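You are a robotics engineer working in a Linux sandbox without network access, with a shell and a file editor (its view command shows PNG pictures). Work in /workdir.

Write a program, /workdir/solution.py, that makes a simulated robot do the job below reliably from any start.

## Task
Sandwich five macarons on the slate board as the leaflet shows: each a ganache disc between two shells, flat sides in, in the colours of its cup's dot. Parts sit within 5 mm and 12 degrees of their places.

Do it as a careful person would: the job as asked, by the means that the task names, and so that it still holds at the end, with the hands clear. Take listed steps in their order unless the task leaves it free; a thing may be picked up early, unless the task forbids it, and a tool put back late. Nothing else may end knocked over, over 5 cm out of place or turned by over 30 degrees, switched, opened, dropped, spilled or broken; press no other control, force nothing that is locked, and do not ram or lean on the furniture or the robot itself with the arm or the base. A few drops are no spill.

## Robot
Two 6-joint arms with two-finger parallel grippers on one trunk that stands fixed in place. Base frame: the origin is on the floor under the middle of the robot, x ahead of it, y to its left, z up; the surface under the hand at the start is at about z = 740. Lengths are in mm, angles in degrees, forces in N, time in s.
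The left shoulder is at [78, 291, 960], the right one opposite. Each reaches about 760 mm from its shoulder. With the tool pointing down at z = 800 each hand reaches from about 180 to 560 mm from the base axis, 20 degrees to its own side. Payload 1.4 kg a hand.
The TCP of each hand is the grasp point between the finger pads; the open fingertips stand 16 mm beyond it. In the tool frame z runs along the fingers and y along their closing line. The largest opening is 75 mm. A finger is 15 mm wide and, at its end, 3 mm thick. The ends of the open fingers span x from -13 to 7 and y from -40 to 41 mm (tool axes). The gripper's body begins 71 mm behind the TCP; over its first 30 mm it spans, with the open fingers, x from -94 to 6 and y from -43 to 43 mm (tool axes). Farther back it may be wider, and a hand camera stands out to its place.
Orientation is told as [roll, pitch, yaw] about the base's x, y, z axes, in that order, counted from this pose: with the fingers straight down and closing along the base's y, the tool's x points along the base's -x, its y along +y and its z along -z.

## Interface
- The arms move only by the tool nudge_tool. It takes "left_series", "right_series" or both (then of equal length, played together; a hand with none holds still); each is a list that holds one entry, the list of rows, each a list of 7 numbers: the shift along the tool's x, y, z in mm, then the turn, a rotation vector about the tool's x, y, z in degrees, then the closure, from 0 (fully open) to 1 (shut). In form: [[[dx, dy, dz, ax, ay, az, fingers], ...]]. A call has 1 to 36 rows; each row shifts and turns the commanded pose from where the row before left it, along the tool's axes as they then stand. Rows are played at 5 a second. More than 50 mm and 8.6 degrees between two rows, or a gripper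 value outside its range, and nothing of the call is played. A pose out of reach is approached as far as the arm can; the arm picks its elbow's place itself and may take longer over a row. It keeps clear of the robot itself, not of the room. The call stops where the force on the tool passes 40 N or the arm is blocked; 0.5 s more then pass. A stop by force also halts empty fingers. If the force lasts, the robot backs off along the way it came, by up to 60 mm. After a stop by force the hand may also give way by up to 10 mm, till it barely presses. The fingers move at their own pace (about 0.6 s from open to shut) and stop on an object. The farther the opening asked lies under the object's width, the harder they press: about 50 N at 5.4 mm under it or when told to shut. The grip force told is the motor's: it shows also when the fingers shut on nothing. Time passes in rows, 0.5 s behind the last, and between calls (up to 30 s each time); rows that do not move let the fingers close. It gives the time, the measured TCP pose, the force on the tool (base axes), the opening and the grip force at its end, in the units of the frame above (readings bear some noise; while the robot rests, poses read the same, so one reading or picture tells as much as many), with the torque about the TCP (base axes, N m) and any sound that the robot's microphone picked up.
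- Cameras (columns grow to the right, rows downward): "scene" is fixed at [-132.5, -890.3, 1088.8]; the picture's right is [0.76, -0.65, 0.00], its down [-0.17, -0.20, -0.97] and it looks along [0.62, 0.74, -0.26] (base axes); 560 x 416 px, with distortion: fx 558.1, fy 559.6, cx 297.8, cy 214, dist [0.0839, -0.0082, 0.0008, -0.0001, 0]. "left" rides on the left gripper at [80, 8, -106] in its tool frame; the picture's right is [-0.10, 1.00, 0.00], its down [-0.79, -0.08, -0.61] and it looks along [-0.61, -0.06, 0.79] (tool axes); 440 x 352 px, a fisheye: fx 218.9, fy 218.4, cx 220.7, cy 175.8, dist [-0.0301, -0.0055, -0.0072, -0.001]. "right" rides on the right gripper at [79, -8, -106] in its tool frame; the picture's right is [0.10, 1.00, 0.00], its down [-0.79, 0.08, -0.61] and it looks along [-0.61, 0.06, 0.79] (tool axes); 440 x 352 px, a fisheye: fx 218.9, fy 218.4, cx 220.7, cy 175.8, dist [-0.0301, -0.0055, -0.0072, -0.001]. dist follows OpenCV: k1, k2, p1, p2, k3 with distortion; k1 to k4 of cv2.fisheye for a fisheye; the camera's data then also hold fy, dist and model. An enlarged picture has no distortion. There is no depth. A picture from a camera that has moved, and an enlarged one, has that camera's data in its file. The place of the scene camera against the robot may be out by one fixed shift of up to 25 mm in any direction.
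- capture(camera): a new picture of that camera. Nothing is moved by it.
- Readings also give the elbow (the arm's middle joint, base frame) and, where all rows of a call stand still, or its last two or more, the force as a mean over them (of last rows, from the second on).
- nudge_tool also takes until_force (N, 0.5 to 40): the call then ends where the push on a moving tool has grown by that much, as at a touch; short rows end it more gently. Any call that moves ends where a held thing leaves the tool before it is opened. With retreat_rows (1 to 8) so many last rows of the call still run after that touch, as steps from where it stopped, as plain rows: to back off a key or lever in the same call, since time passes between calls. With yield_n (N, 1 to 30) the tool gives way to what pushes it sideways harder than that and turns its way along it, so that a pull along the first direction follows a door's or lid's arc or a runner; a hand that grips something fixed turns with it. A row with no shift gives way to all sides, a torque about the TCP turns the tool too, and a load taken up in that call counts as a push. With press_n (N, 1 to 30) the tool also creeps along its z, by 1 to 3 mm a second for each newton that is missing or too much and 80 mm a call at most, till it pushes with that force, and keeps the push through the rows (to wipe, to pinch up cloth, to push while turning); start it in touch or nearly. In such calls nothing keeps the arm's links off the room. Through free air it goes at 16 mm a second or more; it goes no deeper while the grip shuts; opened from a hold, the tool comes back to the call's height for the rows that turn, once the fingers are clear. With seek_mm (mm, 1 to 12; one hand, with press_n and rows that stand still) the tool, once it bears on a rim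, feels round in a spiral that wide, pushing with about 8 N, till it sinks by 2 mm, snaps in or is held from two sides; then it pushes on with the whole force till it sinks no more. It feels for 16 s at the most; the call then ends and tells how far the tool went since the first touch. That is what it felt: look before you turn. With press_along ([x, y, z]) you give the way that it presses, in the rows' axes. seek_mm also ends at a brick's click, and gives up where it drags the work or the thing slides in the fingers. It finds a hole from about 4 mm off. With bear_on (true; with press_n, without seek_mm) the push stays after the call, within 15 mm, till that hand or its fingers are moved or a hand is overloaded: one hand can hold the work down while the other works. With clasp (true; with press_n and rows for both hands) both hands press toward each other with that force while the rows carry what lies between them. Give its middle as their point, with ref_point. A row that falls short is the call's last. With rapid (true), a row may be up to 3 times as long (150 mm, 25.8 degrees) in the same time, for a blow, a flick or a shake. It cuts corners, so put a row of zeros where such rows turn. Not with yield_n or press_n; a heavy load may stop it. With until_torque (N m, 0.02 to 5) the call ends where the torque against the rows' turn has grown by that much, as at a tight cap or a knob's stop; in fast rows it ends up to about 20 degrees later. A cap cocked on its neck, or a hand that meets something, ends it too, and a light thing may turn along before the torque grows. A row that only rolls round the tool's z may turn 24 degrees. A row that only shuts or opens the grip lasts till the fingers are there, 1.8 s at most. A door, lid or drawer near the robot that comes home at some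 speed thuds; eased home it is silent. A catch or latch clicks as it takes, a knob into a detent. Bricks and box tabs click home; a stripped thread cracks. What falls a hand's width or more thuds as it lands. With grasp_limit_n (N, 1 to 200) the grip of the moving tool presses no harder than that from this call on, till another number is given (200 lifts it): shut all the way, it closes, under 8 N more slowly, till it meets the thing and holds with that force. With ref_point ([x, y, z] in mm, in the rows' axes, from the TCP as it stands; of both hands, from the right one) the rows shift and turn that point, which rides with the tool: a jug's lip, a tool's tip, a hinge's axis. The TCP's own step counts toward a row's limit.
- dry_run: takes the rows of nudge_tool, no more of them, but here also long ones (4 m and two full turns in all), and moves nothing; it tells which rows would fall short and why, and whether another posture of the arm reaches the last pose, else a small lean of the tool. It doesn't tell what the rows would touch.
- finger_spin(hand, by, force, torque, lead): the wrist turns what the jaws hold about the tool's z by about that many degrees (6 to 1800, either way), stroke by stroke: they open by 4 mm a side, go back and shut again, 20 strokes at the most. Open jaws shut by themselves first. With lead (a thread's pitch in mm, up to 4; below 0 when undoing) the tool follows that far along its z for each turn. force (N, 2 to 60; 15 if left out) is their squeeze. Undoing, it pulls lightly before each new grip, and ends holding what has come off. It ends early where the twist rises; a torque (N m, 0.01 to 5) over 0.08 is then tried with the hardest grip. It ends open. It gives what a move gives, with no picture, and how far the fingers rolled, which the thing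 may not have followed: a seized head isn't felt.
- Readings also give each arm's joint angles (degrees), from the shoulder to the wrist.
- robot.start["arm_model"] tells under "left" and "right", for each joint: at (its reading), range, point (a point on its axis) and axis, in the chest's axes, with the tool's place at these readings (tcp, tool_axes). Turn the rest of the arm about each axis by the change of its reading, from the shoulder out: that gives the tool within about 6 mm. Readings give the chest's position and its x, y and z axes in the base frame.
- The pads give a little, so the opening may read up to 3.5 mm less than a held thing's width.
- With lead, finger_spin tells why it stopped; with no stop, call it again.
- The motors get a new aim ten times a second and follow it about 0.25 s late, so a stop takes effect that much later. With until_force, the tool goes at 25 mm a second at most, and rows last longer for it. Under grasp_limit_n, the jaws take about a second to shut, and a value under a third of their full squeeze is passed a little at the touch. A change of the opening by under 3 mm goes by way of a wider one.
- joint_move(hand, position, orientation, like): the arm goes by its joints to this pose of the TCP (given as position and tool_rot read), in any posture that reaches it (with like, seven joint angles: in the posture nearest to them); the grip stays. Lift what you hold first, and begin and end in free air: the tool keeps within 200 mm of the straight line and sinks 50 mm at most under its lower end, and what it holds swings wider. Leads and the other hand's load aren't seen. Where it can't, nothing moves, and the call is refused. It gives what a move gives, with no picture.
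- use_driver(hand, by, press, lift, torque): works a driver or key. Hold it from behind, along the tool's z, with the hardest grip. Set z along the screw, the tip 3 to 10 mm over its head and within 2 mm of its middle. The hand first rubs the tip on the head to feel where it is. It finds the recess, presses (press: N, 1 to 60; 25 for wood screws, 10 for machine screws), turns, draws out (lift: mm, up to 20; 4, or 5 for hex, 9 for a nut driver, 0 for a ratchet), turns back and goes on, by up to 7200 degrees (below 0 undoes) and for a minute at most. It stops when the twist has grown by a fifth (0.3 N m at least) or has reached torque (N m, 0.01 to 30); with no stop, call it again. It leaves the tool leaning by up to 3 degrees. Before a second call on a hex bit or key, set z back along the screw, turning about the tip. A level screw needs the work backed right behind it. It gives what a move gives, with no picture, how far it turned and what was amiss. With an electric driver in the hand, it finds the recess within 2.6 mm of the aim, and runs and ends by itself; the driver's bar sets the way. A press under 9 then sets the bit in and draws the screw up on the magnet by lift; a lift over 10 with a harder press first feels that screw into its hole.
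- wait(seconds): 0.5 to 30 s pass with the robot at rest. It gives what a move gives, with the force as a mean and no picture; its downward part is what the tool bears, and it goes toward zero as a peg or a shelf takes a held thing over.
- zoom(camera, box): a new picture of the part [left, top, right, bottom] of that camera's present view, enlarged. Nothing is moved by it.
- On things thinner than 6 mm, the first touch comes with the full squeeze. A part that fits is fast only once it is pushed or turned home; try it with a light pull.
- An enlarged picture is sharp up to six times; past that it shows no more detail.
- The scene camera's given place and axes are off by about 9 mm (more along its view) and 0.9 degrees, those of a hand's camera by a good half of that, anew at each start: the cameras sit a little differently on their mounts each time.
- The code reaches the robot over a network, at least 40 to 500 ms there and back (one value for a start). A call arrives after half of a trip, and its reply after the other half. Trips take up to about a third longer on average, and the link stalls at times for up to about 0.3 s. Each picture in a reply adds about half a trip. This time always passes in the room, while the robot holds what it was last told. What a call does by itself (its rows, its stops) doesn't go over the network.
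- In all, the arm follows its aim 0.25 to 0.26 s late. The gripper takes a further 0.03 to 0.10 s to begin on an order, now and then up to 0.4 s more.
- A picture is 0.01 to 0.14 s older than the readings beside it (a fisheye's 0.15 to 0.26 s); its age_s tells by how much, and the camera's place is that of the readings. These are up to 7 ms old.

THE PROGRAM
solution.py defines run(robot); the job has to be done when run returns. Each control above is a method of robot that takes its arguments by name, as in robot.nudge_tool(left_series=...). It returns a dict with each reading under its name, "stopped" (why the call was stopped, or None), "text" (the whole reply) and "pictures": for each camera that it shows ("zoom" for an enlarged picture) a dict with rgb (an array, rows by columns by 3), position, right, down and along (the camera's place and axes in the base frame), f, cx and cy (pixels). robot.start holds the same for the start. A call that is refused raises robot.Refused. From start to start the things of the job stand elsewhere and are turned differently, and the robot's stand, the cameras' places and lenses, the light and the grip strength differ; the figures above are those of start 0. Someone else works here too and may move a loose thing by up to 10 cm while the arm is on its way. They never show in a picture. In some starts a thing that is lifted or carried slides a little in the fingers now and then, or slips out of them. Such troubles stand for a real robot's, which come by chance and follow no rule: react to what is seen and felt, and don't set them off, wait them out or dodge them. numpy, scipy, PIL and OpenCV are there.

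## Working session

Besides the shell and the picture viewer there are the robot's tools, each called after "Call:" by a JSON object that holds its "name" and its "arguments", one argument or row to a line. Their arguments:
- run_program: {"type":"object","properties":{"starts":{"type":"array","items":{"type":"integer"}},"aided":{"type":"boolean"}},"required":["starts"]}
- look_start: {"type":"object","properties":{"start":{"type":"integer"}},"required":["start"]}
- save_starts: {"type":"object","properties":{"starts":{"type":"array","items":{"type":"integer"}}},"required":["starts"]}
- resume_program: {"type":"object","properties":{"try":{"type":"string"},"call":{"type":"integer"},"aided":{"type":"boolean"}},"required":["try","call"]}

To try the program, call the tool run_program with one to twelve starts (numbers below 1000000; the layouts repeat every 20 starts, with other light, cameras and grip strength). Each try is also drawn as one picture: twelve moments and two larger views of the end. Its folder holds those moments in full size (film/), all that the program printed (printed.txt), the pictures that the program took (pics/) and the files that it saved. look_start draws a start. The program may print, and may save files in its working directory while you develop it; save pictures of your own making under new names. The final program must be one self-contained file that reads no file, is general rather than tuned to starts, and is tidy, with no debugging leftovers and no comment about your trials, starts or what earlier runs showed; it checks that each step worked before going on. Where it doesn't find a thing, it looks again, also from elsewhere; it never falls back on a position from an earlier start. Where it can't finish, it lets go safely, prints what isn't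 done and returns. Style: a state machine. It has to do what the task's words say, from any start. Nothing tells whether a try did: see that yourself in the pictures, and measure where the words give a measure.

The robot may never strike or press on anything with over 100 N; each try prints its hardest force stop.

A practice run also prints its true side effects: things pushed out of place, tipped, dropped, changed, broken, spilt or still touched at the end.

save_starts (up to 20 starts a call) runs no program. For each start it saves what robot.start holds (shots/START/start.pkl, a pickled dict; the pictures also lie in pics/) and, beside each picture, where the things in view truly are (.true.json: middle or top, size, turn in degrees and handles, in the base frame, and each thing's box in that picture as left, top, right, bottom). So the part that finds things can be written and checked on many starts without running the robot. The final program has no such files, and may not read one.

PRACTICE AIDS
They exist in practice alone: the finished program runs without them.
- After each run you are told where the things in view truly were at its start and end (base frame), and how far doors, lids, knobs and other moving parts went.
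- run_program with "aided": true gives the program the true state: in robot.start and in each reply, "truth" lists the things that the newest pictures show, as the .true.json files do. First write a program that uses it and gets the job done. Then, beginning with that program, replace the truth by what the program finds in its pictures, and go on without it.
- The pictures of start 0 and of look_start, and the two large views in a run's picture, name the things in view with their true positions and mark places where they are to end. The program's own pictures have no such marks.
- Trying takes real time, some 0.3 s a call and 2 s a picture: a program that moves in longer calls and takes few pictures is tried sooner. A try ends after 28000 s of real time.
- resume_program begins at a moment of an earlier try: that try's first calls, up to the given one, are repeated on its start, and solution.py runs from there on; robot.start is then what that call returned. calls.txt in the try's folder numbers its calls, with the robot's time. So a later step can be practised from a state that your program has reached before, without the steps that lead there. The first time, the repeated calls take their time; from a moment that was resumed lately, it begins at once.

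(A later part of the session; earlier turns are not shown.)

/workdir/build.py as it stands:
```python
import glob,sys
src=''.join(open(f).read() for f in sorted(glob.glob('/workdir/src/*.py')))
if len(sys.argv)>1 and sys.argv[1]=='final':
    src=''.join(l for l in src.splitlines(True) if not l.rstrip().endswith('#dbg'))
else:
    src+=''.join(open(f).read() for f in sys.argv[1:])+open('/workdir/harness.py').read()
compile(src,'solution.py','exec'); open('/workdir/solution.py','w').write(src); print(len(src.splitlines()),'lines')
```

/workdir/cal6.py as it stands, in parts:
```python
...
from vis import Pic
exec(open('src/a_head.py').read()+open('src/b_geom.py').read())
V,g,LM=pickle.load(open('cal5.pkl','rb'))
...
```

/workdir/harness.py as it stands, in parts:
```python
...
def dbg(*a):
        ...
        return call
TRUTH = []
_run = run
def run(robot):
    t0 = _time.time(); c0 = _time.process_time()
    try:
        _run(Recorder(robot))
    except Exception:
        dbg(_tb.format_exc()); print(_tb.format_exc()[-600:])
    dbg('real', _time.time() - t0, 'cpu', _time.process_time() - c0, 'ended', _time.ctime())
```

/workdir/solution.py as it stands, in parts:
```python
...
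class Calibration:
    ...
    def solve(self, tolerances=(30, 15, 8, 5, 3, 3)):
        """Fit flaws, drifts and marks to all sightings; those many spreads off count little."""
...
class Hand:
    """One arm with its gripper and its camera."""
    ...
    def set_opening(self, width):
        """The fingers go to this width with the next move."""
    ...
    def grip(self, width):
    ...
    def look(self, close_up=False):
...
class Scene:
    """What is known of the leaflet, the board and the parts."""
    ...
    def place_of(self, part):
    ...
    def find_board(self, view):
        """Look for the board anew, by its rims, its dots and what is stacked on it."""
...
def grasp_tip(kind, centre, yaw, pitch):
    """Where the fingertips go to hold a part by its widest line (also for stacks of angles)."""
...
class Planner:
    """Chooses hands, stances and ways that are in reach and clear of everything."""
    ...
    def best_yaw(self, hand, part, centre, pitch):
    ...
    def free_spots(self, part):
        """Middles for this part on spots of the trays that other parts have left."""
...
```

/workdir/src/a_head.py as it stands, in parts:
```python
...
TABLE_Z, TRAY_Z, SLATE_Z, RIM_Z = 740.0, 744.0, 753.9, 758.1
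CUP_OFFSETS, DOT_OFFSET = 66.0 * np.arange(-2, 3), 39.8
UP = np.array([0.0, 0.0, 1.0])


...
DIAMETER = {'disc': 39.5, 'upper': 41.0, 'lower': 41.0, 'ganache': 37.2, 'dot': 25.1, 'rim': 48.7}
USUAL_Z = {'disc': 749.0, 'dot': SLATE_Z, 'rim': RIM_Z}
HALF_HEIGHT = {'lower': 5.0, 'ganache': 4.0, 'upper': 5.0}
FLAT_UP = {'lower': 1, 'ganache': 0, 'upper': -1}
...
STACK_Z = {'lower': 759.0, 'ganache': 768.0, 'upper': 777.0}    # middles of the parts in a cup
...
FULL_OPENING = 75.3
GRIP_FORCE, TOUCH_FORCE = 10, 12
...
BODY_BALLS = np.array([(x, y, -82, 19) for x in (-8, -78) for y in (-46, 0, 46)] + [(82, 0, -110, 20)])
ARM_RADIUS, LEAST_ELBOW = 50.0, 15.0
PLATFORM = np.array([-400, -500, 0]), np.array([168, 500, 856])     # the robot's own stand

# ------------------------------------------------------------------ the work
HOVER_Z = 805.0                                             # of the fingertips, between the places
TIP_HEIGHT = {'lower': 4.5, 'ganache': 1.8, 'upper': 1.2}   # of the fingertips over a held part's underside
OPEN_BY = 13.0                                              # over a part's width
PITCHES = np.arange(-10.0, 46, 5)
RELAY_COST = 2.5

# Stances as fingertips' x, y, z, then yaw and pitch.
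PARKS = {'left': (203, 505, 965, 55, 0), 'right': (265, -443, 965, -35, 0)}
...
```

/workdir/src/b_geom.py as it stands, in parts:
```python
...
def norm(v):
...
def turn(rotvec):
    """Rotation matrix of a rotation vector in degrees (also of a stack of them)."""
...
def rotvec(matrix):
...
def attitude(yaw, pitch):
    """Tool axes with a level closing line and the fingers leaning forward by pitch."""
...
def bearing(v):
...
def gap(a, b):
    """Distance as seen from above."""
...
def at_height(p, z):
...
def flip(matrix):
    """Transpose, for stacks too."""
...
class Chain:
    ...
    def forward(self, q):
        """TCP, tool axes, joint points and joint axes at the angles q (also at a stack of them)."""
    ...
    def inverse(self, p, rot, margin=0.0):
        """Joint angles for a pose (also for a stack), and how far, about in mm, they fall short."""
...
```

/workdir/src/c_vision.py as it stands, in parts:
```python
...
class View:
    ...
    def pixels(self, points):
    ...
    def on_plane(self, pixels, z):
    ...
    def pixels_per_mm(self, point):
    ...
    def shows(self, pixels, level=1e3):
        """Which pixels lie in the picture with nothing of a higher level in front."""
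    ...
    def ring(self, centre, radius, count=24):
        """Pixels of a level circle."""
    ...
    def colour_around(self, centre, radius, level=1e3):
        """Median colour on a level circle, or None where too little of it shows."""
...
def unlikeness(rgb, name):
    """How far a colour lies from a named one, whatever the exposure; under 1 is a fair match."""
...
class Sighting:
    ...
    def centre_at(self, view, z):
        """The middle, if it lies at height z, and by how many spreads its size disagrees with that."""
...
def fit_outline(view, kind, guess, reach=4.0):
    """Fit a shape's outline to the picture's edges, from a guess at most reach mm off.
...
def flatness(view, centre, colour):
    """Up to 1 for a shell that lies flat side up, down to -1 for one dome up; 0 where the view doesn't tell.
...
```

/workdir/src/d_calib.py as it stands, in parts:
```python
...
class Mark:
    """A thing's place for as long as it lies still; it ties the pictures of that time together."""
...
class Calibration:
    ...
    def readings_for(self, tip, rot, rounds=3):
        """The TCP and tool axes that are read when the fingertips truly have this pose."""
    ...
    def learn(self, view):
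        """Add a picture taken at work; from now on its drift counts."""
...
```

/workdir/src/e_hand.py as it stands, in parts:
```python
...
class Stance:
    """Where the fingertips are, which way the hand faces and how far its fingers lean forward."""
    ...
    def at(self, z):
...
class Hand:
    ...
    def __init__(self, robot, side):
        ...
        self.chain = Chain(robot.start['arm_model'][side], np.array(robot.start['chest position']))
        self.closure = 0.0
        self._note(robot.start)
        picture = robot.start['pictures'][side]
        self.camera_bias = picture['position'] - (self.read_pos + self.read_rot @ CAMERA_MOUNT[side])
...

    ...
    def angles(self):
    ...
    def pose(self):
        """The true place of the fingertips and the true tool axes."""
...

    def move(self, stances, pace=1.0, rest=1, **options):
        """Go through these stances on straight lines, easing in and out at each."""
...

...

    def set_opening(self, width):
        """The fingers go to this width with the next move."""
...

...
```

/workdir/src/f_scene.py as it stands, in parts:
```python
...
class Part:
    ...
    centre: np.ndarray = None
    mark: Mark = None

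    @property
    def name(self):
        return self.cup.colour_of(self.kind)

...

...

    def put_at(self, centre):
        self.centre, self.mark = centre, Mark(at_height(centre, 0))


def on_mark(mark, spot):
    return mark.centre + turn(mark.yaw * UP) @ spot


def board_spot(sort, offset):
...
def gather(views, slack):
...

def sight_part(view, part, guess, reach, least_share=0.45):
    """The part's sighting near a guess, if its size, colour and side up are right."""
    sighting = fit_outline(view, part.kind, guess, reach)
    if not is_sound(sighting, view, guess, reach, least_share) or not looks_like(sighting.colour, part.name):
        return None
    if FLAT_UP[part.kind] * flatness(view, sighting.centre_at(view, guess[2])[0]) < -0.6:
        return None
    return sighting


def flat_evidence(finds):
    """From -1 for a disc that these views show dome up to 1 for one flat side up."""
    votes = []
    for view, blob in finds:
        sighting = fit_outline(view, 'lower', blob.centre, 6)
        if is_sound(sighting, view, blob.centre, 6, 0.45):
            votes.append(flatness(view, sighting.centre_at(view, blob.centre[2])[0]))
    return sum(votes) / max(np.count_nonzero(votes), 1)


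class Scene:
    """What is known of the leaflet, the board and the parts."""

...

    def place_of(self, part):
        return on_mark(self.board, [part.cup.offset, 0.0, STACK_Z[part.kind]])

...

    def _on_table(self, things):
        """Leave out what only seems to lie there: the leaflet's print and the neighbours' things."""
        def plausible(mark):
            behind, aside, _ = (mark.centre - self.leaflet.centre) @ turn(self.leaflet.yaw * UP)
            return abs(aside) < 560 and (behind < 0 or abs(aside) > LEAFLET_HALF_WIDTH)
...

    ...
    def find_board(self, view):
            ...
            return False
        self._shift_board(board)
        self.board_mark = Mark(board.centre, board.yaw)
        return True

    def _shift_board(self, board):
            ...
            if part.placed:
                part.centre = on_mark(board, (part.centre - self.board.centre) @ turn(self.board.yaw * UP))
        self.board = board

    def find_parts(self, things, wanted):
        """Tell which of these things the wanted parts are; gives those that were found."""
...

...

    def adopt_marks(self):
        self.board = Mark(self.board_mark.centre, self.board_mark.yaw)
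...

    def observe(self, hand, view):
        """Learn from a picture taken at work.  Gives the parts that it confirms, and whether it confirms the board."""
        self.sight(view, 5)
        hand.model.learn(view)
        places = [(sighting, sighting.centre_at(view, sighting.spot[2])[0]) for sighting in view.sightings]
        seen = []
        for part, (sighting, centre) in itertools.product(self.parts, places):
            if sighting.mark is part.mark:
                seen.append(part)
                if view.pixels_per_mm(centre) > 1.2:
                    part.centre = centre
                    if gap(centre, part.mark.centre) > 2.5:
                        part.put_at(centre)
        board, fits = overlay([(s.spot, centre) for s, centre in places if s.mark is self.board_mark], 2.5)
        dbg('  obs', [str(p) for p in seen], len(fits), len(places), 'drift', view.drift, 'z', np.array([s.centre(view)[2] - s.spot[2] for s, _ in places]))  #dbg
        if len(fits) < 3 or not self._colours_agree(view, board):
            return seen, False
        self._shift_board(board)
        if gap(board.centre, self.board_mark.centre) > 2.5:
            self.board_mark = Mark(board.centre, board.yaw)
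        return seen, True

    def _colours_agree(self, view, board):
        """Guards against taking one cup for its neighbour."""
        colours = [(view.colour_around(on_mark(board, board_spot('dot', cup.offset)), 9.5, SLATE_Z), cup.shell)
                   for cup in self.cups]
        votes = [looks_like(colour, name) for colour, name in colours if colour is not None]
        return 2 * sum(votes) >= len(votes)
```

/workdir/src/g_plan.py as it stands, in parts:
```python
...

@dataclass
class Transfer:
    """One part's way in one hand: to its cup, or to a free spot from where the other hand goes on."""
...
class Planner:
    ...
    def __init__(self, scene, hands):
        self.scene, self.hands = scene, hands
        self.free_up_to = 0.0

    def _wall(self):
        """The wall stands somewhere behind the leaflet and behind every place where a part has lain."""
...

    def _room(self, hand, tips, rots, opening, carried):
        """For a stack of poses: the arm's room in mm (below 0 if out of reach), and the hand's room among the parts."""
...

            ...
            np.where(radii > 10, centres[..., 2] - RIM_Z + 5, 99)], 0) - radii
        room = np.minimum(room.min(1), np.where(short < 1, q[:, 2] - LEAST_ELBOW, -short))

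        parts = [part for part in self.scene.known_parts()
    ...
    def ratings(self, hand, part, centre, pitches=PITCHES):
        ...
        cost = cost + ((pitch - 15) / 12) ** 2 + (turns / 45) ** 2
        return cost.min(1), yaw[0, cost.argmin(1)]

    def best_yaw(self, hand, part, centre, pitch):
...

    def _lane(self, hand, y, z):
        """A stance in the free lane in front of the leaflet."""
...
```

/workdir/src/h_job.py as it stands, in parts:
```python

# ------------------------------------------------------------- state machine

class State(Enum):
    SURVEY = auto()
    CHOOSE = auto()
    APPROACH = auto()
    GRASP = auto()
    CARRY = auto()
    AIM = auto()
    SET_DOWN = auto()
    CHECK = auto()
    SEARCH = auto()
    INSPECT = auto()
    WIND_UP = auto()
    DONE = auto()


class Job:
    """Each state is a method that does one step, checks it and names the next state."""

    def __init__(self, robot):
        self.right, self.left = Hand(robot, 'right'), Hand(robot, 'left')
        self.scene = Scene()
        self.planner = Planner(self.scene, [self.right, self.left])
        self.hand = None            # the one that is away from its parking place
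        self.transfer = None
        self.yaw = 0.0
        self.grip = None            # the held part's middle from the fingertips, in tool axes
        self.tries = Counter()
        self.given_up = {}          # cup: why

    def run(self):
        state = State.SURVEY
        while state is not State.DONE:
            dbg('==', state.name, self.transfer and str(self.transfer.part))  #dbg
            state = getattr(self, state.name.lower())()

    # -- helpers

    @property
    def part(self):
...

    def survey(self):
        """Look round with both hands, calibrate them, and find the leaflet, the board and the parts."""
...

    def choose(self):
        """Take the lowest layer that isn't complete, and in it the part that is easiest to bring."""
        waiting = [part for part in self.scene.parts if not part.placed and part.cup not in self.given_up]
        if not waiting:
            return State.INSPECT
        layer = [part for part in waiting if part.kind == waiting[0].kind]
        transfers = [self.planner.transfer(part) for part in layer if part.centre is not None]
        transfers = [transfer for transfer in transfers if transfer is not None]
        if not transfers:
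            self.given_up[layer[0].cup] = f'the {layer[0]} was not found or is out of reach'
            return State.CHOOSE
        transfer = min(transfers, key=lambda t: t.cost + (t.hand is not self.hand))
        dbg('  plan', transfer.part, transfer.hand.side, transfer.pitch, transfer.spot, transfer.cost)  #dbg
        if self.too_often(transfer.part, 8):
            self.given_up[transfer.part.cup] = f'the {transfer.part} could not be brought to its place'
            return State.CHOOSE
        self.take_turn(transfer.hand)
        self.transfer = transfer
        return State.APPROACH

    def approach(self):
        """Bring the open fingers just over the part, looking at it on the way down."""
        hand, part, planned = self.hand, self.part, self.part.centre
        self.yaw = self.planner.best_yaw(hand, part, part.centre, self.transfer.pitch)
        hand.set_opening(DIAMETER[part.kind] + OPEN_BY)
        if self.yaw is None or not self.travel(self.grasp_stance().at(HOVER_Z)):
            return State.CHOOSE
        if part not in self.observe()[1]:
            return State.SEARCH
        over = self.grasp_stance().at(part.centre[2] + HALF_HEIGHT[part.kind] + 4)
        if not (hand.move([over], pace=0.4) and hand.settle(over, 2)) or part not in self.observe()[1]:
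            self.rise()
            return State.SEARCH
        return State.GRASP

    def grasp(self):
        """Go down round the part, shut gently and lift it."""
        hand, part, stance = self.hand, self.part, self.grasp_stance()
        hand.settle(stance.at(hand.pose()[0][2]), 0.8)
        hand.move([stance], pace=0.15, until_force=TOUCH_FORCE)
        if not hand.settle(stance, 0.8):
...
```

```bash
cd /workdir && python3 - <<'E'
import re
def sub(f,a,b):
    s=open(f).read(); assert s.count(a)==1,(f,a,s.count(a)); open(f,'w').write(s.replace(a,b))
def between(f,a,b,new):
    s=open(f).read(); i=s.index(a); j=s.index(b,i) if b else len(s); open(f,'w').write(s[:i]+new+s[j:])
sub('src/a_head.py',"ARM_RADIUS, LEAST_ELBOW = 50.0, 15.0\n","ARM_RADIUS, LEAST_ELBOW = 50.0, 15.0\nPLAY = np.array([0.03, 0.27, 0.12, 0.5, 0.45, 0.44])    # how far friction holds each joint behind its command\n")
sub('src/a_head.py',"RELAY_COST = 2.5\n","RELAY_COST = 2.5\nAIM_WITHIN, GOOD_WITHIN, ALLOWED = 1.8, 3.3, 5.0            # of a part from its place\n")
# ---- hand
sub('src/e_hand.py',"        self.closure = 0.0\n","        self.closure = 0.0\n        self.lag = np.zeros(6)      # of the joints behind their commands\n")
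between('src/e_hand.py',"    def move(","    def set_opening",'''    def _arrival(self, q, stance):
        """The joint angles at a stance, coming straight from the angles q; notes how the joints will lag there."""
        start_pos, start_rot = self.chain.forward(q)[:2]
        pos, rot = self.model.readings_for(stance.tip, stance.rot)
        share = np.array([[0.5], [0.8], [0.95], [1.0]])
        path = self.chain.inverse(start_pos + (pos - start_pos) * share,
                                  turn(rotvec(rot @ start_rot.T) * share) @ start_rot)[0]
        for step in np.diff([q, *path], axis=0):
            self.lag = np.clip(self.lag - 4 * step, -PLAY, PLAY)
        return path[-1]

    def move(self, stances, pace=1.0, rest=1, **options):
        """Go through these stances on straight lines, easing in and out at each; False if stopped on the way."""
        rows, q = [], self.angles()
        for stance in stances:
            pos, rot = self.chain.forward(q - self.lag)[:2]
            q = self._arrival(q, stance)
            goal_pos, goal_rot = self.chain.forward(q - self.lag)[:2]
            shift, twist = rot.T @ (goal_pos - pos), rotvec(rot.T @ goal_rot)
            count = int(np.ceil(1.5 * max(norm(shift) / 48, norm(twist) / 8.4, 0.01) / pace))
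            share = np.linspace(0, 1, count + 1)
            share = share ** 2 * (3 - 2 * share)
            rows += [np.r_[turn(twist * a).T @ shift, twist] * (b - a) for a, b in zip(share, share[1:])]
        done = self._play(rows + [np.zeros(6)] * rest, **options)
        self.lag = np.clip(self.lag + 0.35 * (self.angles() - q), -PLAY, PLAY) if done else np.zeros(6)
        dbg('   to', stance.tip, round(stance.yaw), round(stance.pitch), 'miss', self.pose()[0] - stance.tip)  #dbg
        return done

    def ease_down(self, stance):
        """Go down to a stance in shortening steps, each making up for the last; False at a touch."""
        for above in (4.0, 1.0, 0.0):
            step = stance.at(stance.tip[2] + above)
            if self.pose()[0][2] > step.tip[2] + 0.7 and not self.move([step], 0.2, until_force=TOUCH_FORCE):
                return False
        return True

''')
# ---- planner
sub('src/g_plan.py','''@dataclass
class Transfer:''','''def line_distance(points, a, b):
    share = np.clip(np.sum((points - a) * (b - a), -1) / np.sum((b - a) ** 2, -1), 0, 1)
    return np.linalg.norm(points - a - share[..., None] * (b - a), axis=-1)


@dataclass
class Transfer:''')
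sub('src/g_plan.py',"        self.free_up_to = 0.0\n","        self.free_up_to = 0.0\n        self.failed = []        # (hand, stance) that could not be reached\n")
sub('src/g_plan.py',"        room = np.minimum(room.min(1), np.where(short < 1, q[:, 2] - LEAST_ELBOW, -short))\n",
"        room = np.min([room.min(1), self._room_to_body(hand, q, balls),\n                       np.where(short < 1, q[:, 2] - LEAST_ELBOW, -short)], 0)\n")
sub('src/g_plan.py','''    def _room(self, hand,''','''    @staticmethod
    def _room_to_body(hand, q, balls):
        """The hand's room to the stand, the shoulder and the upper arm, as the robot reckons it from its readings."""
        tcp, rot, joints, _ = hand.chain.forward(q)
        centres = tcp[:, None] + balls[:, :3] @ flip(rot)
        shoulder, elbow = joints[:, 1:2], joints[:, 2:3]
        arm = [line_distance(centres, shoulder, end) - ARM_RADIUS for end in (elbow, shoulder - 150 * UP)]
        return np.min(np.min([box_distance(centres, *PLATFORM) + 5, *arm], 0) - balls[:, 3], 1)

    def _room(self, hand,''')
sub('src/g_plan.py',"        return cost.min(1), yaw[0, cost.argmin(1)]\n",'''        for stance in (stance for other, stance in self.failed if other is hand and gap(stance.tip, centre) < 25):
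            cost = cost + 4 * ((np.abs(yaw - stance.yaw) < 20) & (np.abs(pitch - stance.pitch) < 8))
        return cost.min(1), yaw[0, cost.argmin(1)]
''')
sub('src/g_plan.py','''    def _lane(''','''    def lookouts(self, place, first):
        """Hands and stances from which to look for something: round its last place first, then everywhere."""
        spots = [at_height(place, HOVER_Z + 50) + [x, y, 0] for x, y in ((0, 0), (-70, 0), (0, 110), (0, -110), (80, 0))]
        spots += [np.array([x, y, HOVER_Z + 70]) + self.scene.leaflet.centre for x, y in TABLE_LOOKS]
        for spot in spots:
            for hand in sorted(self.hands, key=lambda hand: hand is not first):
                yaw, pitch = np.reshape(np.meshgrid([0.0, -30, 30, -60, 60], [10.0, 0, 25]), (2, -1))
                yaw = yaw + bearing(spot - hand.chain.shoulder)
                room = self._room(hand, np.tile(spot, (len(yaw), 1)), attitude(yaw, pitch), FULL_OPENING, None)[0]
                if room.max() > 5:
                    best = np.argmax(np.minimum(room, 20))
                    first = hand
                    yield hand, Stance(spot, yaw[best], pitch[best])
                    break

    def _lane(''')
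s=open('src/a_head.py').read()
s+='''# Places from which the whole table is seen, counted from the leaflet.
TABLE_LOOKS = [(-150, 0), (-150, -170), (-140, -340), (-20, -340), (-150, 170), (-130, 350), (-10, 350)]
'''
open('src/a_head.py','w').write(s)
# ---- scene
f='src/f_scene.py'
sub(f,"    mark: Mark = None\n\n    @property\n    def name","    mark: Mark = None       # while it lies loose\n    flat: float = 0.0       # from -1, seen dome up, to 1, seen flat side up\n\n    @property\n    def name")
sub(f,'''        self.centre, self.mark = centre, Mark(at_height(centre, 0))
''','''        self.centre, self.mark = centre, Mark(at_height(centre, 0))

    def swap_with(self, twin):
        self.centre, twin.centre = twin.centre, self.centre
        self.mark, twin.mark = twin.mark, self.mark
        self.flat, twin.flat = 0.0, self.flat
''')
sub(f,"    return mark.centre + turn(mark.yaw * UP) @ spot\n",'''    """A spot of a mark's own frame in the base frame."""
    return mark.centre + spot @ turn(mark.yaw * UP).T


def off_mark(mark, point):
    """A point of the base frame in a mark's own frame."""
    return (point - mark.centre) @ turn(mark.yaw * UP)
''')
between(f,"def sight_part","class Scene",'''def sight_part(view, part, guess, reach, least_share=0.45):
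    """The part's sighting near a guess, if its size and colour are right."""
    sighting = fit_outline(view, part.kind, guess, reach)
    sound = is_sound(sighting, view, guess, reach, least_share) and looks_like(sighting.colour, part.name)
    return sighting if sound else None


def flat_evidence(finds):
    """From -1 for a disc that these views show dome up to 1 for one flat side up."""
    votes = 0.0
    for view, blob in finds:
        sighting = fit_outline(view, 'lower', blob.centre, 6)
        if is_sound(sighting, view, blob.centre, 6, 0.45):
            votes += flatness(view, sighting.centre_at(view, blob.centre[2])[0], sighting.colour)
    return float(np.clip(votes, -1, 1))


''')
sub(f,"[part.cup.offset, 0.0, STACK_Z[part.kind]])","np.array([part.cup.offset, 0.0, STACK_Z[part.kind]]))")
sub(f,"(mark.centre - self.leaflet.centre) @ turn(self.leaflet.yaw * UP)","off_mark(self.leaflet, mark.centre)")
sub(f,"(part.centre - self.board.centre) @ turn(self.board.yaw * UP))","off_mark(self.board, part.centre))")
sub(f,'''    def _on_table(''','''    def twin_of(self, part):
        """The other shell of this one's colour, if it lies loose."""
        return next((other for other in self.parts if other.name == part.name and other is not part and other.mark), None)

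    def block_out(self, view, but=()):
        view.block_out([(part.kind, part.centre) for part in self.known_parts() if part not in but])

    def _on_table(''')
sub(f,'''        self._shift_board(board)
        self.board_mark = Mark(board.centre, board.yaw)
        return True
''','''        if max(gap(on_mark(board, pairs[i][0]), on_mark(self.board, pairs[i][0])) for i in fits) > 5:
            self._shift_board(board)
            self.board_mark = Mark(board.centre, board.yaw)
        return True
''')
between(f,"    def find_parts","    def adopt_marks",'''    def support_under(self, view, blob):
        """The height of what a loose disc lies on: the slate, a light tray or the dark table."""
        x, y, _ = off_mark(self.board, blob.centre)
        if abs(x) < BOARD_HALF_SIZE[0] and abs(y - BOARD_MIDDLE) < BOARD_HALF_SIZE[1]:
            return SLATE_Z
        ground = view.colour_around(blob.centre, 0.75 * blob.width)
        return TABLE_Z if ground is not None and ground.mean() < 0.55 * np.percentile(view.rgb, 97) else TRAY_Z

    def find_parts(self, things, wanted):
        """Tell which of these things the wanted parts are; gives those that were found."""
        others = [part.centre for part in self.known_parts() if part not in wanted]
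        discs = [(mark, finds, flat_evidence(finds)) for mark, finds in self._on_table(things).items()
                 if finds[0][1].sort == 'disc' and all(gap(mark.centre, centre) > 20 for centre in others)]
        costs = np.zeros((len(wanted), len(discs)))
        for column, (mark, finds, flat) in enumerate(discs):
            blobs = [blob for _, blob in sharpest_first(finds)[:5]]
            for row, part in enumerate(wanted):
                costs[row, column] = (np.mean([unlikeness(blob.colour, part.name) for blob in blobs])
                                      + abs(np.median([blob.width for blob in blobs]) - DIAMETER[part.kind]) / 4
                                      + max(-FLAT_UP[part.kind] * flat, 0) + 1 / len(finds)
                                      + (0 if part.centre is None else min(gap(part.centre, mark.centre) / 150, 1)))
        found = []
        for row, column in zip(*linear_sum_assignment(np.minimum(costs, 5))):
            part, (mark, finds, flat) = wanted[row], discs[column]
            dbg('  find', part, mark.centre, '%.2f %.2f' % (costs[row, column], flat))  #dbg
            if costs[row, column] < 5:
                view, blob = sharpest_first(finds)[0]
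                z = (TRAY_Z if part.centre is None else self.support_under(view, blob)) + HALF_HEIGHT[part.kind]
                part.put_at(view.on_plane(view.pixels(at_height(mark.centre, USUAL_Z['disc'])), z))
                part.flat = flat
                found.append(part)
        return found

    def find_strays(self, view, seen, wanted):
        """Look in a wide picture for this part, and for the others that aren't where they were."""
        view.block_out()
        strays = [part for part in self.known_parts() if part is wanted or part.mark and part not in seen
                  and view.pixels_per_mm(part.centre) > 0.7 and view.shows(view.ring(part.centre, 24)).all()]
        self.block_out(view, but=strays)
        return wanted in self.find_parts(gather([copy(view)], 0.18), strays)

    def sight(self, view, reach):
        """Measure the board and the parts in a picture, where they are expected."""
        self.block_out(view)
        found = [(sight_part(view, part, part.centre, reach), part.mark, part.centre[2] * UP)
                 for part in self.parts if part.mark is not None]
        found += [(sight_part(view, top, top.centre, reach), self.board_mark, off_mark(self.board, top.centre))
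                  for cup in self.cups for top in cup.stack[-1:]]
        for cup, sort in itertools.product(self.cups, ('dot', 'rim')):
            spot = board_spot(sort, cup.offset)
            sighting = fit_outline(view, sort, on_mark(self.board, spot), reach)
            if is_sound(sighting, view, on_mark(self.board, spot), reach, 0.3):
                found.append((sighting, self.board_mark, spot))
        view.sightings = [replace(sighting, mark=mark, spot=spot) for sighting, mark, spot in found if sighting]

''')
between(f,"    def observe(","    def _colours_agree",'''    def observe(self, hand, view):
        """Learn from a picture taken at work.  Gives the loose parts that it confirms, and whether it confirms the board."""
        self.sight(view, 5)
        hand.model.learn(view)
        places = [(sighting, sighting.centre_at(view, sighting.spot[2])[0]) for sighting in view.sightings]
        seen = []
        for part, (sighting, centre) in itertools.product(self.parts, places):
            if sighting.mark is part.mark:
                seen.append(part)
                if view.pixels_per_mm(centre) > 1.2:
                    part.centre = centre
                    part.flat = np.clip(part.flat + flatness(view, centre, sighting.colour), -1, 1)
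                    if gap(centre, part.mark.centre) > 2.5:
                        part.put_at(centre)
        dbg('  obs', ['%s %.1f' % (p.name[:3] + p.kind[0], p.flat) for p in seen], len(places), 'drift', view.drift[3:], 'z', np.array([s.centre(view)[2] - s.spot[2] for s, _ in places]))  #dbg
        return seen, self._confirm_board(view, [(s.spot, centre) for s, centre in places if s.mark is self.board_mark])

    def _confirm_board(self, view, pairs):
        """Fit the board to pairs of a spot on it and where that was seen."""
        board, fits = overlay(pairs, 2.5)
        if len(fits) < 3 or not self._colours_agree(view, board):
            return False
        misses = np.array([pairs[i][1] - on_mark(self.board_mark, pairs[i][0]) for i in fits])
        dbg('  board', len(fits), 'of', len(pairs), misses.mean(0), misses.std(0))  #dbg
        if np.linalg.norm(misses, axis=1).max() < 3:
            board = Mark(self.board_mark.centre + misses.mean(0) * [1, 1, 0], self.board_mark.yaw)
        else:
            self.board_mark = Mark(board.centre, board.yaw)
        self._shift_board(board)
        return True

''')
E
python3 - <<'E'
import json,glob
for n in (0,3,8):
    T=json.load(open(glob.glob(f'/workdir/shots/{n}/pics/*scene.true.json')[0]))
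    T=T if isinstance(T,list) else T.get('things',T)
    for t in T:
        if 'shell' not in t['name'] and 'ganache' not in t['name']: print(t)
E
```

```text
{'name': 'slate board', 'centre': [382.0, -238.0, 749.0], 'size': [336.0, 86.0, 19.0], 'yaw': -107.0, 'tilt': 0, 'foot_top_z': [740.0, 759.0], 'box': [226, 245, 353, 338]}
{'name': 'slate board', 'centre': [432.0, -184.0, 749.0], 'size': [336.0, 86.0, 19.0], 'yaw': 83.0, 'tilt': 0, 'foot_top_z': [740.0, 759.0], 'box': [221, 241, 364, 334]}
{'name': 'slate board', 'centre': [312.0, -147.0, 749.0], 'size': [336.0, 86.0, 19.0], 'yaw': -71.0, 'tilt': 0, 'foot_top_z': [740.0, 759.0], 'box': [289, 175, 354, 260]}
```

```bash
cd /workdir && python3 - <<'E'
def sub(f,a,b):
    s=open(f).read(); assert s.count(a)==1,(f,a,s.count(a)); open(f,'w').write(s.replace(a,b))
sub('src/a_head.py',"UP = np.array([0.0, 0.0, 1.0])\n","BOARD_HALF_SIZE, BOARD_MIDDLE = (168.0, 43.0), -13.5        # the middle lies this far beside the cups' line\nUP = np.array([0.0, 0.0, 1.0])\n")
s=open('src/h_job.py').read()
survey=s[s.index("    def survey(self):"):s.index("    def choose(self):")]
open('src/h_job.py','w').write('''

# ------------------------------------------------------------- state machine

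class State(Enum):
    SURVEY = auto()
    CHOOSE = auto()
    APPROACH = auto()
    GRASP = auto()
    CARRY = auto()
    AIM = auto()
    SET_DOWN = auto()
    RELEASE = auto()
    CHECK = auto()
    SEEK_PART = auto()
    SEEK_BOARD = auto()
    TURN_BACK = auto()
    INSPECT = auto()
    WIND_UP = auto()
    DONE = auto()


class Job:
    """Each state is a method that does one step, checks it and names the next state."""

    def __init__(self, robot):
        self.robot = robot
        self.right, self.left = Hand(robot, 'right'), Hand(robot, 'left')
        self.scene = Scene()
        self.planner = Planner(self.scene, [self.right, self.left])
        self.hand = None            # the one that is away from its parking place
        self.transfer = None
        self.yaw = 0.0
        self.grip = None            # the held part's middle from the fingertips, in tool axes
        self.origin = None          # where the held part lay
        self.tries = Counter()
        self.inspected = set()      # cups
        self.given_up = {}          # cup: why

    def run(self):
        state = State.SURVEY
        while state is not State.DONE:
            dbg('==', state.name, self.transfer and str(self.transfer.part))  #dbg
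            try:
                state = getattr(self, state.name.lower())()
            except self.robot.Refused as refusal:
                print(f'The robot refused a call: {refusal}')
                state = State.DONE if state is State.WIND_UP else State.WIND_UP
        self.report()

    def report(self):
        if not self.scene.parts:
            print('Not done: the board and the parts were not found.')
        for part in self.scene.parts:
            if not part.placed:
                print(f'Not done: the {part} is not in its place; {self.given_up.get(part.cup, "the work broke off")}.')

    # -- helpers

    @property
    def part(self):
        return self.transfer.part

    def too_often(self, what, limit):
        """Counts a try at something and tells whether it was one too many."""
        self.tries[what] += 1
        return self.tries[what] > limit

    def give_up(self, part, why):
        self.given_up[part.cup] = f'the {part} {why}'
        return State.CHOOSE

    def travel(self, goal):
        """Go to a stance by a free way.  If that fails, the planner will shun the stance."""
        route = self.planner.route(self.hand, goal, self.transfer and self.part)
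        if route is not None and self.hand.move(route):
            return True
        self.planner.failed.append((self.hand, goal))
        return False

    def take_turn(self, hand):
        """Park the other hand before this one works."""
        if self.hand not in (None, hand):
            self.hand.set_opening(FULL_OPENING)
            if not (self.scene.parts and self.travel(self.hand.park)):
                self.hand.move([self.hand.stance().at(self.hand.park.tip[2]), self.hand.park])
        self.hand = hand

    def rise(self):
        stance = self.hand.stance()
        return stance.tip[2] > HOVER_Z - 5 or self.hand.move([stance.at(HOVER_Z)], pace=0.5)

    def holds_part(self):
        return self.hand.closure == 1 and -6 < self.hand.opening - DIAMETER[self.part.kind] < 3

    def lost_part(self):
        """The fingers are empty; the part lies somewhere below them."""
        self.grip = None
        self.part.centre = at_height(self.hand.pose()[0], TRAY_Z + HALF_HEIGHT[self.part.kind])
        self.inspected.clear()
        return State.SEEK_PART

    def goal(self):
        """The spot on a tray, or the place in the cup, drawn halfway to the part that it will lie on."""
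        if self.transfer.spot is not None:
            return self.transfer.spot
        place = self.scene.place_of(self.part)
        return at_height(np.mean([place] + [below.centre for below in self.part.cup.stack[-1:]], 0), place[2])

    def grasp_stance(self):
        pitch = self.transfer.pitch
        return Stance(grasp_tip(self.part.kind, self.part.centre, self.yaw, pitch), self.yaw, pitch)

    def release_stance(self, above):
        pitch = self.transfer.pitch
        return Stance(self.goal() + above * UP - attitude(self.yaw, pitch) @ self.grip, self.yaw, pitch)

    def held_centre(self):
        tip, rot = self.hand.pose()
        return tip + rot @ self.grip

    def observe(self, close_up=True):
        """Take a picture; gives it, the loose parts that it confirms and whether it confirms the board."""
        view = self.hand.look(close_up)
        if self.grip is not None:
            self.part.centre = self.held_centre()
        return view, *self.scene.observe(self.hand, view)

    def sight_held(self, view):
        """The held part's sighting; it may have slid in the fingers."""
        view.block_out()
        rot, expected = self.hand.pose()[1], self.held_centre()
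        for slide in (0, 5, -5, 10):
            sighting = fit_outline(view, self.part.kind, expected + rot @ [-slide, 0, 0], 5)
            if sighting and sighting.share > 0.33 and sighting.agreement > 0.65:
                dbg('  held', self.grip, 'miss', rot.T @ (sighting.centre(view) - expected), '%.2f %.2f' % (sighting.share, sighting.agreement), slide)  #dbg
                return sighting
        dbg('  held: not seen')  #dbg
        return None

    def measure_grip(self, view):
        """Weigh where the part is seen in the fingers against where it was thought to be."""
        sighting = self.sight_held(view)
        if sighting is not None:
            rot = self.hand.pose()[1]
            weights = sighting.weights @ view.rot.T @ rot
            normal, miss = weights.T @ weights, (sighting.centre(view) - self.held_centre()) @ rot
            self.grip = self.grip + np.linalg.solve(normal + np.diag(1 / GRIP_SPREAD ** 2), normal @ miss)

    # -- states

'''+survey+'''    def choose(self):
        """Take the lowest layer that isn't complete, and in it the part that is easiest to bring."""
        waiting = [part for part in self.scene.parts if not part.placed and part.cup not in self.given_up]
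        if not waiting:
            return State.INSPECT
        layer = [part for part in waiting if part.kind == waiting[0].kind]
        transfers = [self.planner.transfer(part) for part in layer if part.centre is not None]
        transfers = [transfer for transfer in transfers if transfer is not None]
        if not transfers:
            return self.give_up(layer[0], 'was not found' if layer[0].centre is None else 'is out of reach')
        last = self.transfer and self.part
        transfer = min(transfers, key=lambda t: t.cost + (t.hand is not self.hand) - 2 * (t.part is last))
        dbg('  plan', transfer.part, transfer.hand.side, transfer.pitch, transfer.spot, transfer.cost)  #dbg
        if self.too_often(transfer.part, 10):
            return self.give_up(transfer.part, 'could not be brought there')
        self.take_turn(transfer.hand)
        self.transfer = transfer
        return State.APPROACH

    def approach(self):
        """Bring the open fingers just over the part, looking at it on the way down."""
        hand, part, planned = self.hand, self.part, self.part.centre
        self.yaw = self.planner.best_yaw(hand, part, part.centre, self.transfer.pitch)
        hand.set_opening(DIAMETER[part.kind] + OPEN_BY)
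        if self.yaw is None or not self.travel(self.grasp_stance().at(HOVER_Z)):
            return State.CHOOSE
        if part not in self.observe()[1]:
            return State.SEEK_PART
        over = self.grasp_stance().at(part.centre[2] + HALF_HEIGHT[part.kind] + 5)
        if not hand.move([over], pace=0.4):
            self.planner.failed.append((hand, over))
            self.rise()
            return State.CHOOSE
        if part not in self.observe()[1]:
            return State.SEEK_PART
        twin, wanted = self.scene.twin_of(part), FLAT_UP[part.kind]
        if wanted * part.flat < max(wanted * twin.flat if twin else 0, 0) - 0.4:
            self.rise()
            if twin is None:
                return self.give_up(part, 'lies the wrong side up')
            part.swap_with(twin)
            return State.CHOOSE
        return State.GRASP

    def grasp(self):
        """Go down round the part, shut gently and lift it."""
        hand, part, stance = self.hand, self.part, self.grasp_stance()
        hand.ease_down(stance)
        miss = hand.pose()[0] - stance.tip
        if norm(miss[:2]) > 3.5 or miss[2] > 3:
            self.planner.failed.append((hand, stance))
            self.rise()
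            return State.CHOOSE
        hand.grip(0)
        if not self.holds_part():
            hand.grip(DIAMETER[part.kind] + OPEN_BY)
            return State.SEEK_PART
        tip, rot = hand.pose()
        self.grip, self.origin, part.mark = (part.centre - tip) @ rot * [1, 0, 1], part.centre, None
        if abs(part.centre[2] - HALF_HEIGHT[part.kind] - TRAY_Z) < 1:
            self.scene.free_spots.append(at_height(part.centre, TRAY_Z))
        return State.CARRY

    def carry(self):
        """Lift the part and bring it over its goal."""
        self.rise()
        self.yaw = self.planner.best_yaw(self.hand, self.part, self.goal(), self.transfer.pitch)
        arrived = self.holds_part() and self.yaw is not None and self.travel(self.release_stance(0).at(HOVER_Z))
        if not self.holds_part():
            return self.lost_part()
        if not arrived:
            return State.TURN_BACK if self.yaw is None or self.too_often(('carry', self.part), 3) else State.CARRY
        return State.AIM

    def aim(self):
        """See the goal and the part in the fingers, from high up and from just over it."""
        for last in (False, True):
            view, _, board_seen = self.observe()
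            self.measure_grip(view)
            if self.transfer.spot is None and not board_seen:
                return State.SEEK_BOARD
            moved = last or self.hand.move([self.release_stance(10)], pace=0.4)
            if not self.holds_part():
                return self.lost_part()
            if not moved:
                self.planner.failed.append((self.hand, self.release_stance(0)))
                return State.TURN_BACK if self.too_often(('carry', self.part), 3) else State.CARRY
        return State.SET_DOWN

    def set_down(self):
        """Lower the part till it rests, and see whether it rests in the right place; if not, lift it a little."""
        hand, part = self.hand, self.part
        hand.ease_down(self.release_stance(-1))
        if not self.holds_part():
            return self.lost_part()
        view, _, board_seen = self.observe()
        sighting = self.sight_held(view)
        part.centre = at_height(self.held_centre(), self.goal()[2])
        if sighting is not None:
            part.centre = sighting.centre_at(view, self.goal()[2])[0]
        dbg('  rests', part.centre - self.goal(), 'by grip', self.held_centre() - self.goal(), board_seen)  #dbg
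        if self.transfer.spot is not None or gap(part.centre, self.goal()) < AIM_WITHIN or self.too_often(('set', part), 3):
            return State.RELEASE
        tip, rot = hand.pose()
        self.grip = (part.centre - tip) @ rot
        hand.move([hand.stance().at(tip[2] + 7)])
        return State.SET_DOWN

    def release(self):
        """Open and lift the empty fingers."""
        self.hand.grip(DIAMETER[self.part.kind] + 10)
        self.grip = None
        self.part.put_at(self.part.centre)
        self.rise()
        return State.CHECK

    def check(self):
        """See that the part lies where it should; if not, it counts as loose again."""
        part = self.part
        _, seen, board_seen = self.observe()
        if part not in seen:
            return State.SEEK_PART
        if self.transfer.spot is not None:
            return State.CHOOSE
        if not board_seen:
            return State.SEEK_BOARD
        off = gap(part.centre, self.scene.place_of(part))
        dbg('  check', part.centre - self.scene.place_of(part), part.flat, true_offset(part))  #dbg
        if off < GOOD_WITHIN or off < ALLOWED and self.too_often(('mend', part), 2):
            part.mark = None
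            part.cup.stack.append(part)
        return State.CHOOSE

    def seek_part(self):
        """Look for a part that isn't where it was thought to be, from one place after another."""
        scene, part = self.scene, self.part
        self.rise()
        self.hand.set_opening(FULL_OPENING)
        for hand, stance in self.planner.lookouts(part.centre, self.hand):
            self.take_turn(hand)
            self.travel(stance)
            view, seen, board_seen = self.observe(close_up=False)
            if not board_seen:
                scene.find_board(view)
            if part in seen or scene.find_strays(view, seen, part):
                return State.CHOOSE
        return self.give_up(part, 'was lost from sight')

    def seek_board(self):
        """Look for the board, which isn't where it was thought to be."""
        hand, holding = self.hand, self.grip is not None
        self.rise()
        if not self.too_often(('board', self.part), 4):
            for other, stance in self.planner.lookouts(self.scene.place_of(self.part), hand):
                if holding and other is not hand:
                    continue
                self.take_turn(other)
                self.travel(replace(stance, pitch=self.transfer.pitch) if holding else stance)
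                if holding and not self.holds_part():
                    return self.lost_part()
                if self.scene.find_board(other.look()):
                    return State.CARRY if holding else State.SEEK_PART
        self.give_up(self.part, 'could not be aimed at its cup')
        return State.TURN_BACK if holding else State.CHOOSE

    def turn_back(self):
        """The goal can't be had with this hold: bring the part back to where it lay."""
        if self.transfer.spot is self.origin:
            return State.WIND_UP
        self.transfer.spot = self.origin
        self.tries['carry', self.part] = 0
        return State.CARRY

    def inspect(self):
        """Look once more at the top of every stack."""
        cup = next((cup for cup in self.scene.cups if cup.stack and cup not in self.inspected), None)
        if cup is None:
            return State.WIND_UP
        self.inspected.add(cup)
        transfer = self.planner.transfer(cup.stack[-1])
        if transfer is None:
            return State.INSPECT
        self.take_turn(transfer.hand)
        self.transfer = replace(transfer, spot=None)
        self.yaw = self.planner.best_yaw(self.hand, self.part, self.part.centre, transfer.pitch)
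        if not self.travel(self.grasp_stance().at(HOVER_Z + 15)):
            return State.INSPECT
        cup.stack.pop().put_at(self.part.centre)
        return State.CHECK

    def wind_up(self):
        """Put down what is still held, and park."""
        if self.grip is not None and self.holds_part():
            self.hand.ease_down(self.hand.stance().at(TABLE_Z))
            self.hand.grip(DIAMETER[self.part.kind] + 10)
        if self.hand is not None:
            self.rise()
            self.take_turn(None)
        return State.DONE


def run(robot):
    Job(robot).run()
''')
sub('src/a_head.py',"OPEN_BY = 13.0 ","GRIP_SPREAD = np.array([2.0, 0.7, 1.2])                     # of a held part's place in the fingers\nOPEN_BY = 13.0 ")
sub('harness.py',"TRUTH = []\n",'''TRUTH = []
def true_offset(part):
    B = [t for t in TRUTH if 'slate' in t['name']]
    if not B: return ''
    place = on_mark(Mark(at_height(B[0]['centre'], 0), B[0]['yaw']), np.array([part.cup.offset, 13.5, STACK_Z[part.kind]]))
    T = sorted((t for t in TRUTH if t['name'].startswith(part.name)), key=lambda t: norm(t['centre'] - place))
    return 'TRUE', T and (T[0]['centre'] - place, T[0]['tilt'])
''')
E
python3 build.py && python3 -m pyflakes solution.py 2>/dev/null | head; sed -n 1,30p t11.py
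```

```text
1772 lines
from lib import *
import lib; lib.VERBOSE=True
def load(run):
    R=records(run); rob=Stub(R[0][2]); H={s:Hand(rob,s) for s in('right','left')}; V={s:[] for s in H}; Z={s:[] for s in H}; T={}
    for n,kw,r in R[1:]:
        if n in('capture','zoom'):
            s=kw['camera']; rob.zoom=rob.capture=lambda **k:r
            (Z if n=='zoom' else V)[s].append(H[s].look(n=='zoom'))
            for t in r.get('truth',[]): T[t['name'],t['tilt']>90]=t
    return H,V,Z,T
if __name__=='__main__':
  ims=[]
  for run in sys.argv[1:]:
    H,V,Z,T=load(run); t0=time.time(); print(run)
    for s,h in H.items():
        h.model.survey=V[s]; h.model.fingertips=None
        f=find_fingertips(Z[s],h.model.mount_pos,h.model.mount_rot)
        if f is not None: h.model.fingertips=f[None]
    for slack in(.3,.2,.15):
        things=gather(V['right']+V['left'],slack)
        for h in H.values():
            h.model.solve()
            for v in h.model.survey: v.block_out()
        if slack<.2: print(slack,{k:[len(f) for f in things.values() if f[0][1].sort==k] for k in('disc','dot','rim')},round(time.time()-t0,1))
    P=[(m.centre,np.array(t['centre'],float)) for m,f in things.items() if f[0][1].sort=='disc' for t in T.values() if gap(m.centre,t['centre'])<70 and t['size'][0]<50]
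    mo,fits=overlay(P,8)
    L=find_leaflet(V['right']); find_leaflet(V['right'][3:6]); print('true frame',on_mark(mo,L.centre),L.yaw+mo.yaw,[t['centre'] for t in T.values() if 'slate' in t['name']],max(t['centre'][0] for t in T.values() if 'shell' in t['name']),max(t['centre'][0] for t in T.values() if 'disc' in t['name']))
    for v in V['right'][1:6]+V['left'][1:3]:
        im=v.rgb[...,::-1].astype(np.uint8).copy()
        for b in find_blobs(v): cv2.polylines(im,[v.ring(b.centre,b.width/2).astype(np.int32)],True,dict(disc=(0,0,255),dot=(255,0,255),rim=(0,255,0))[b.sort])
```

```bash
cd /workdir && python3 - <<'E'
def sub(f,a,b):
    s=open(f).read(); assert s.count(a)==1,(f,a,s.count(a)); open(f,'w').write(s.replace(a,b))
sub('src/f_scene.py','''        """The height of what a loose disc lies on: the slate, a light tray or the dark table."""
''','''        """The height of what a loose disc lies on: a stack, the slate, a light tray or the dark table."""
        for top in (top for cup in self.cups for top in cup.stack[-1:]):
            z = top.centre[2] + HALF_HEIGHT[top.kind]
            if gap(view.on_plane(view.pixels(blob.centre), z + 5), top.centre) < 20:
                return z
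''')
sub('src/h_job.py','''            return State.SEEK_PART
        over = self.grasp_stance()''','''            return State.SEEK_PART
        if norm(part.centre - self.scene.place_of(part)) < GOOD_WITHIN:
            return State.CHECK
        over = self.grasp_stance()''')
sub('src/h_job.py',"hand, part, planned = self.hand, self.part, self.part.centre","hand, part = self.hand, self.part")
E
python3 build.py
```

```text
1778 lines
```

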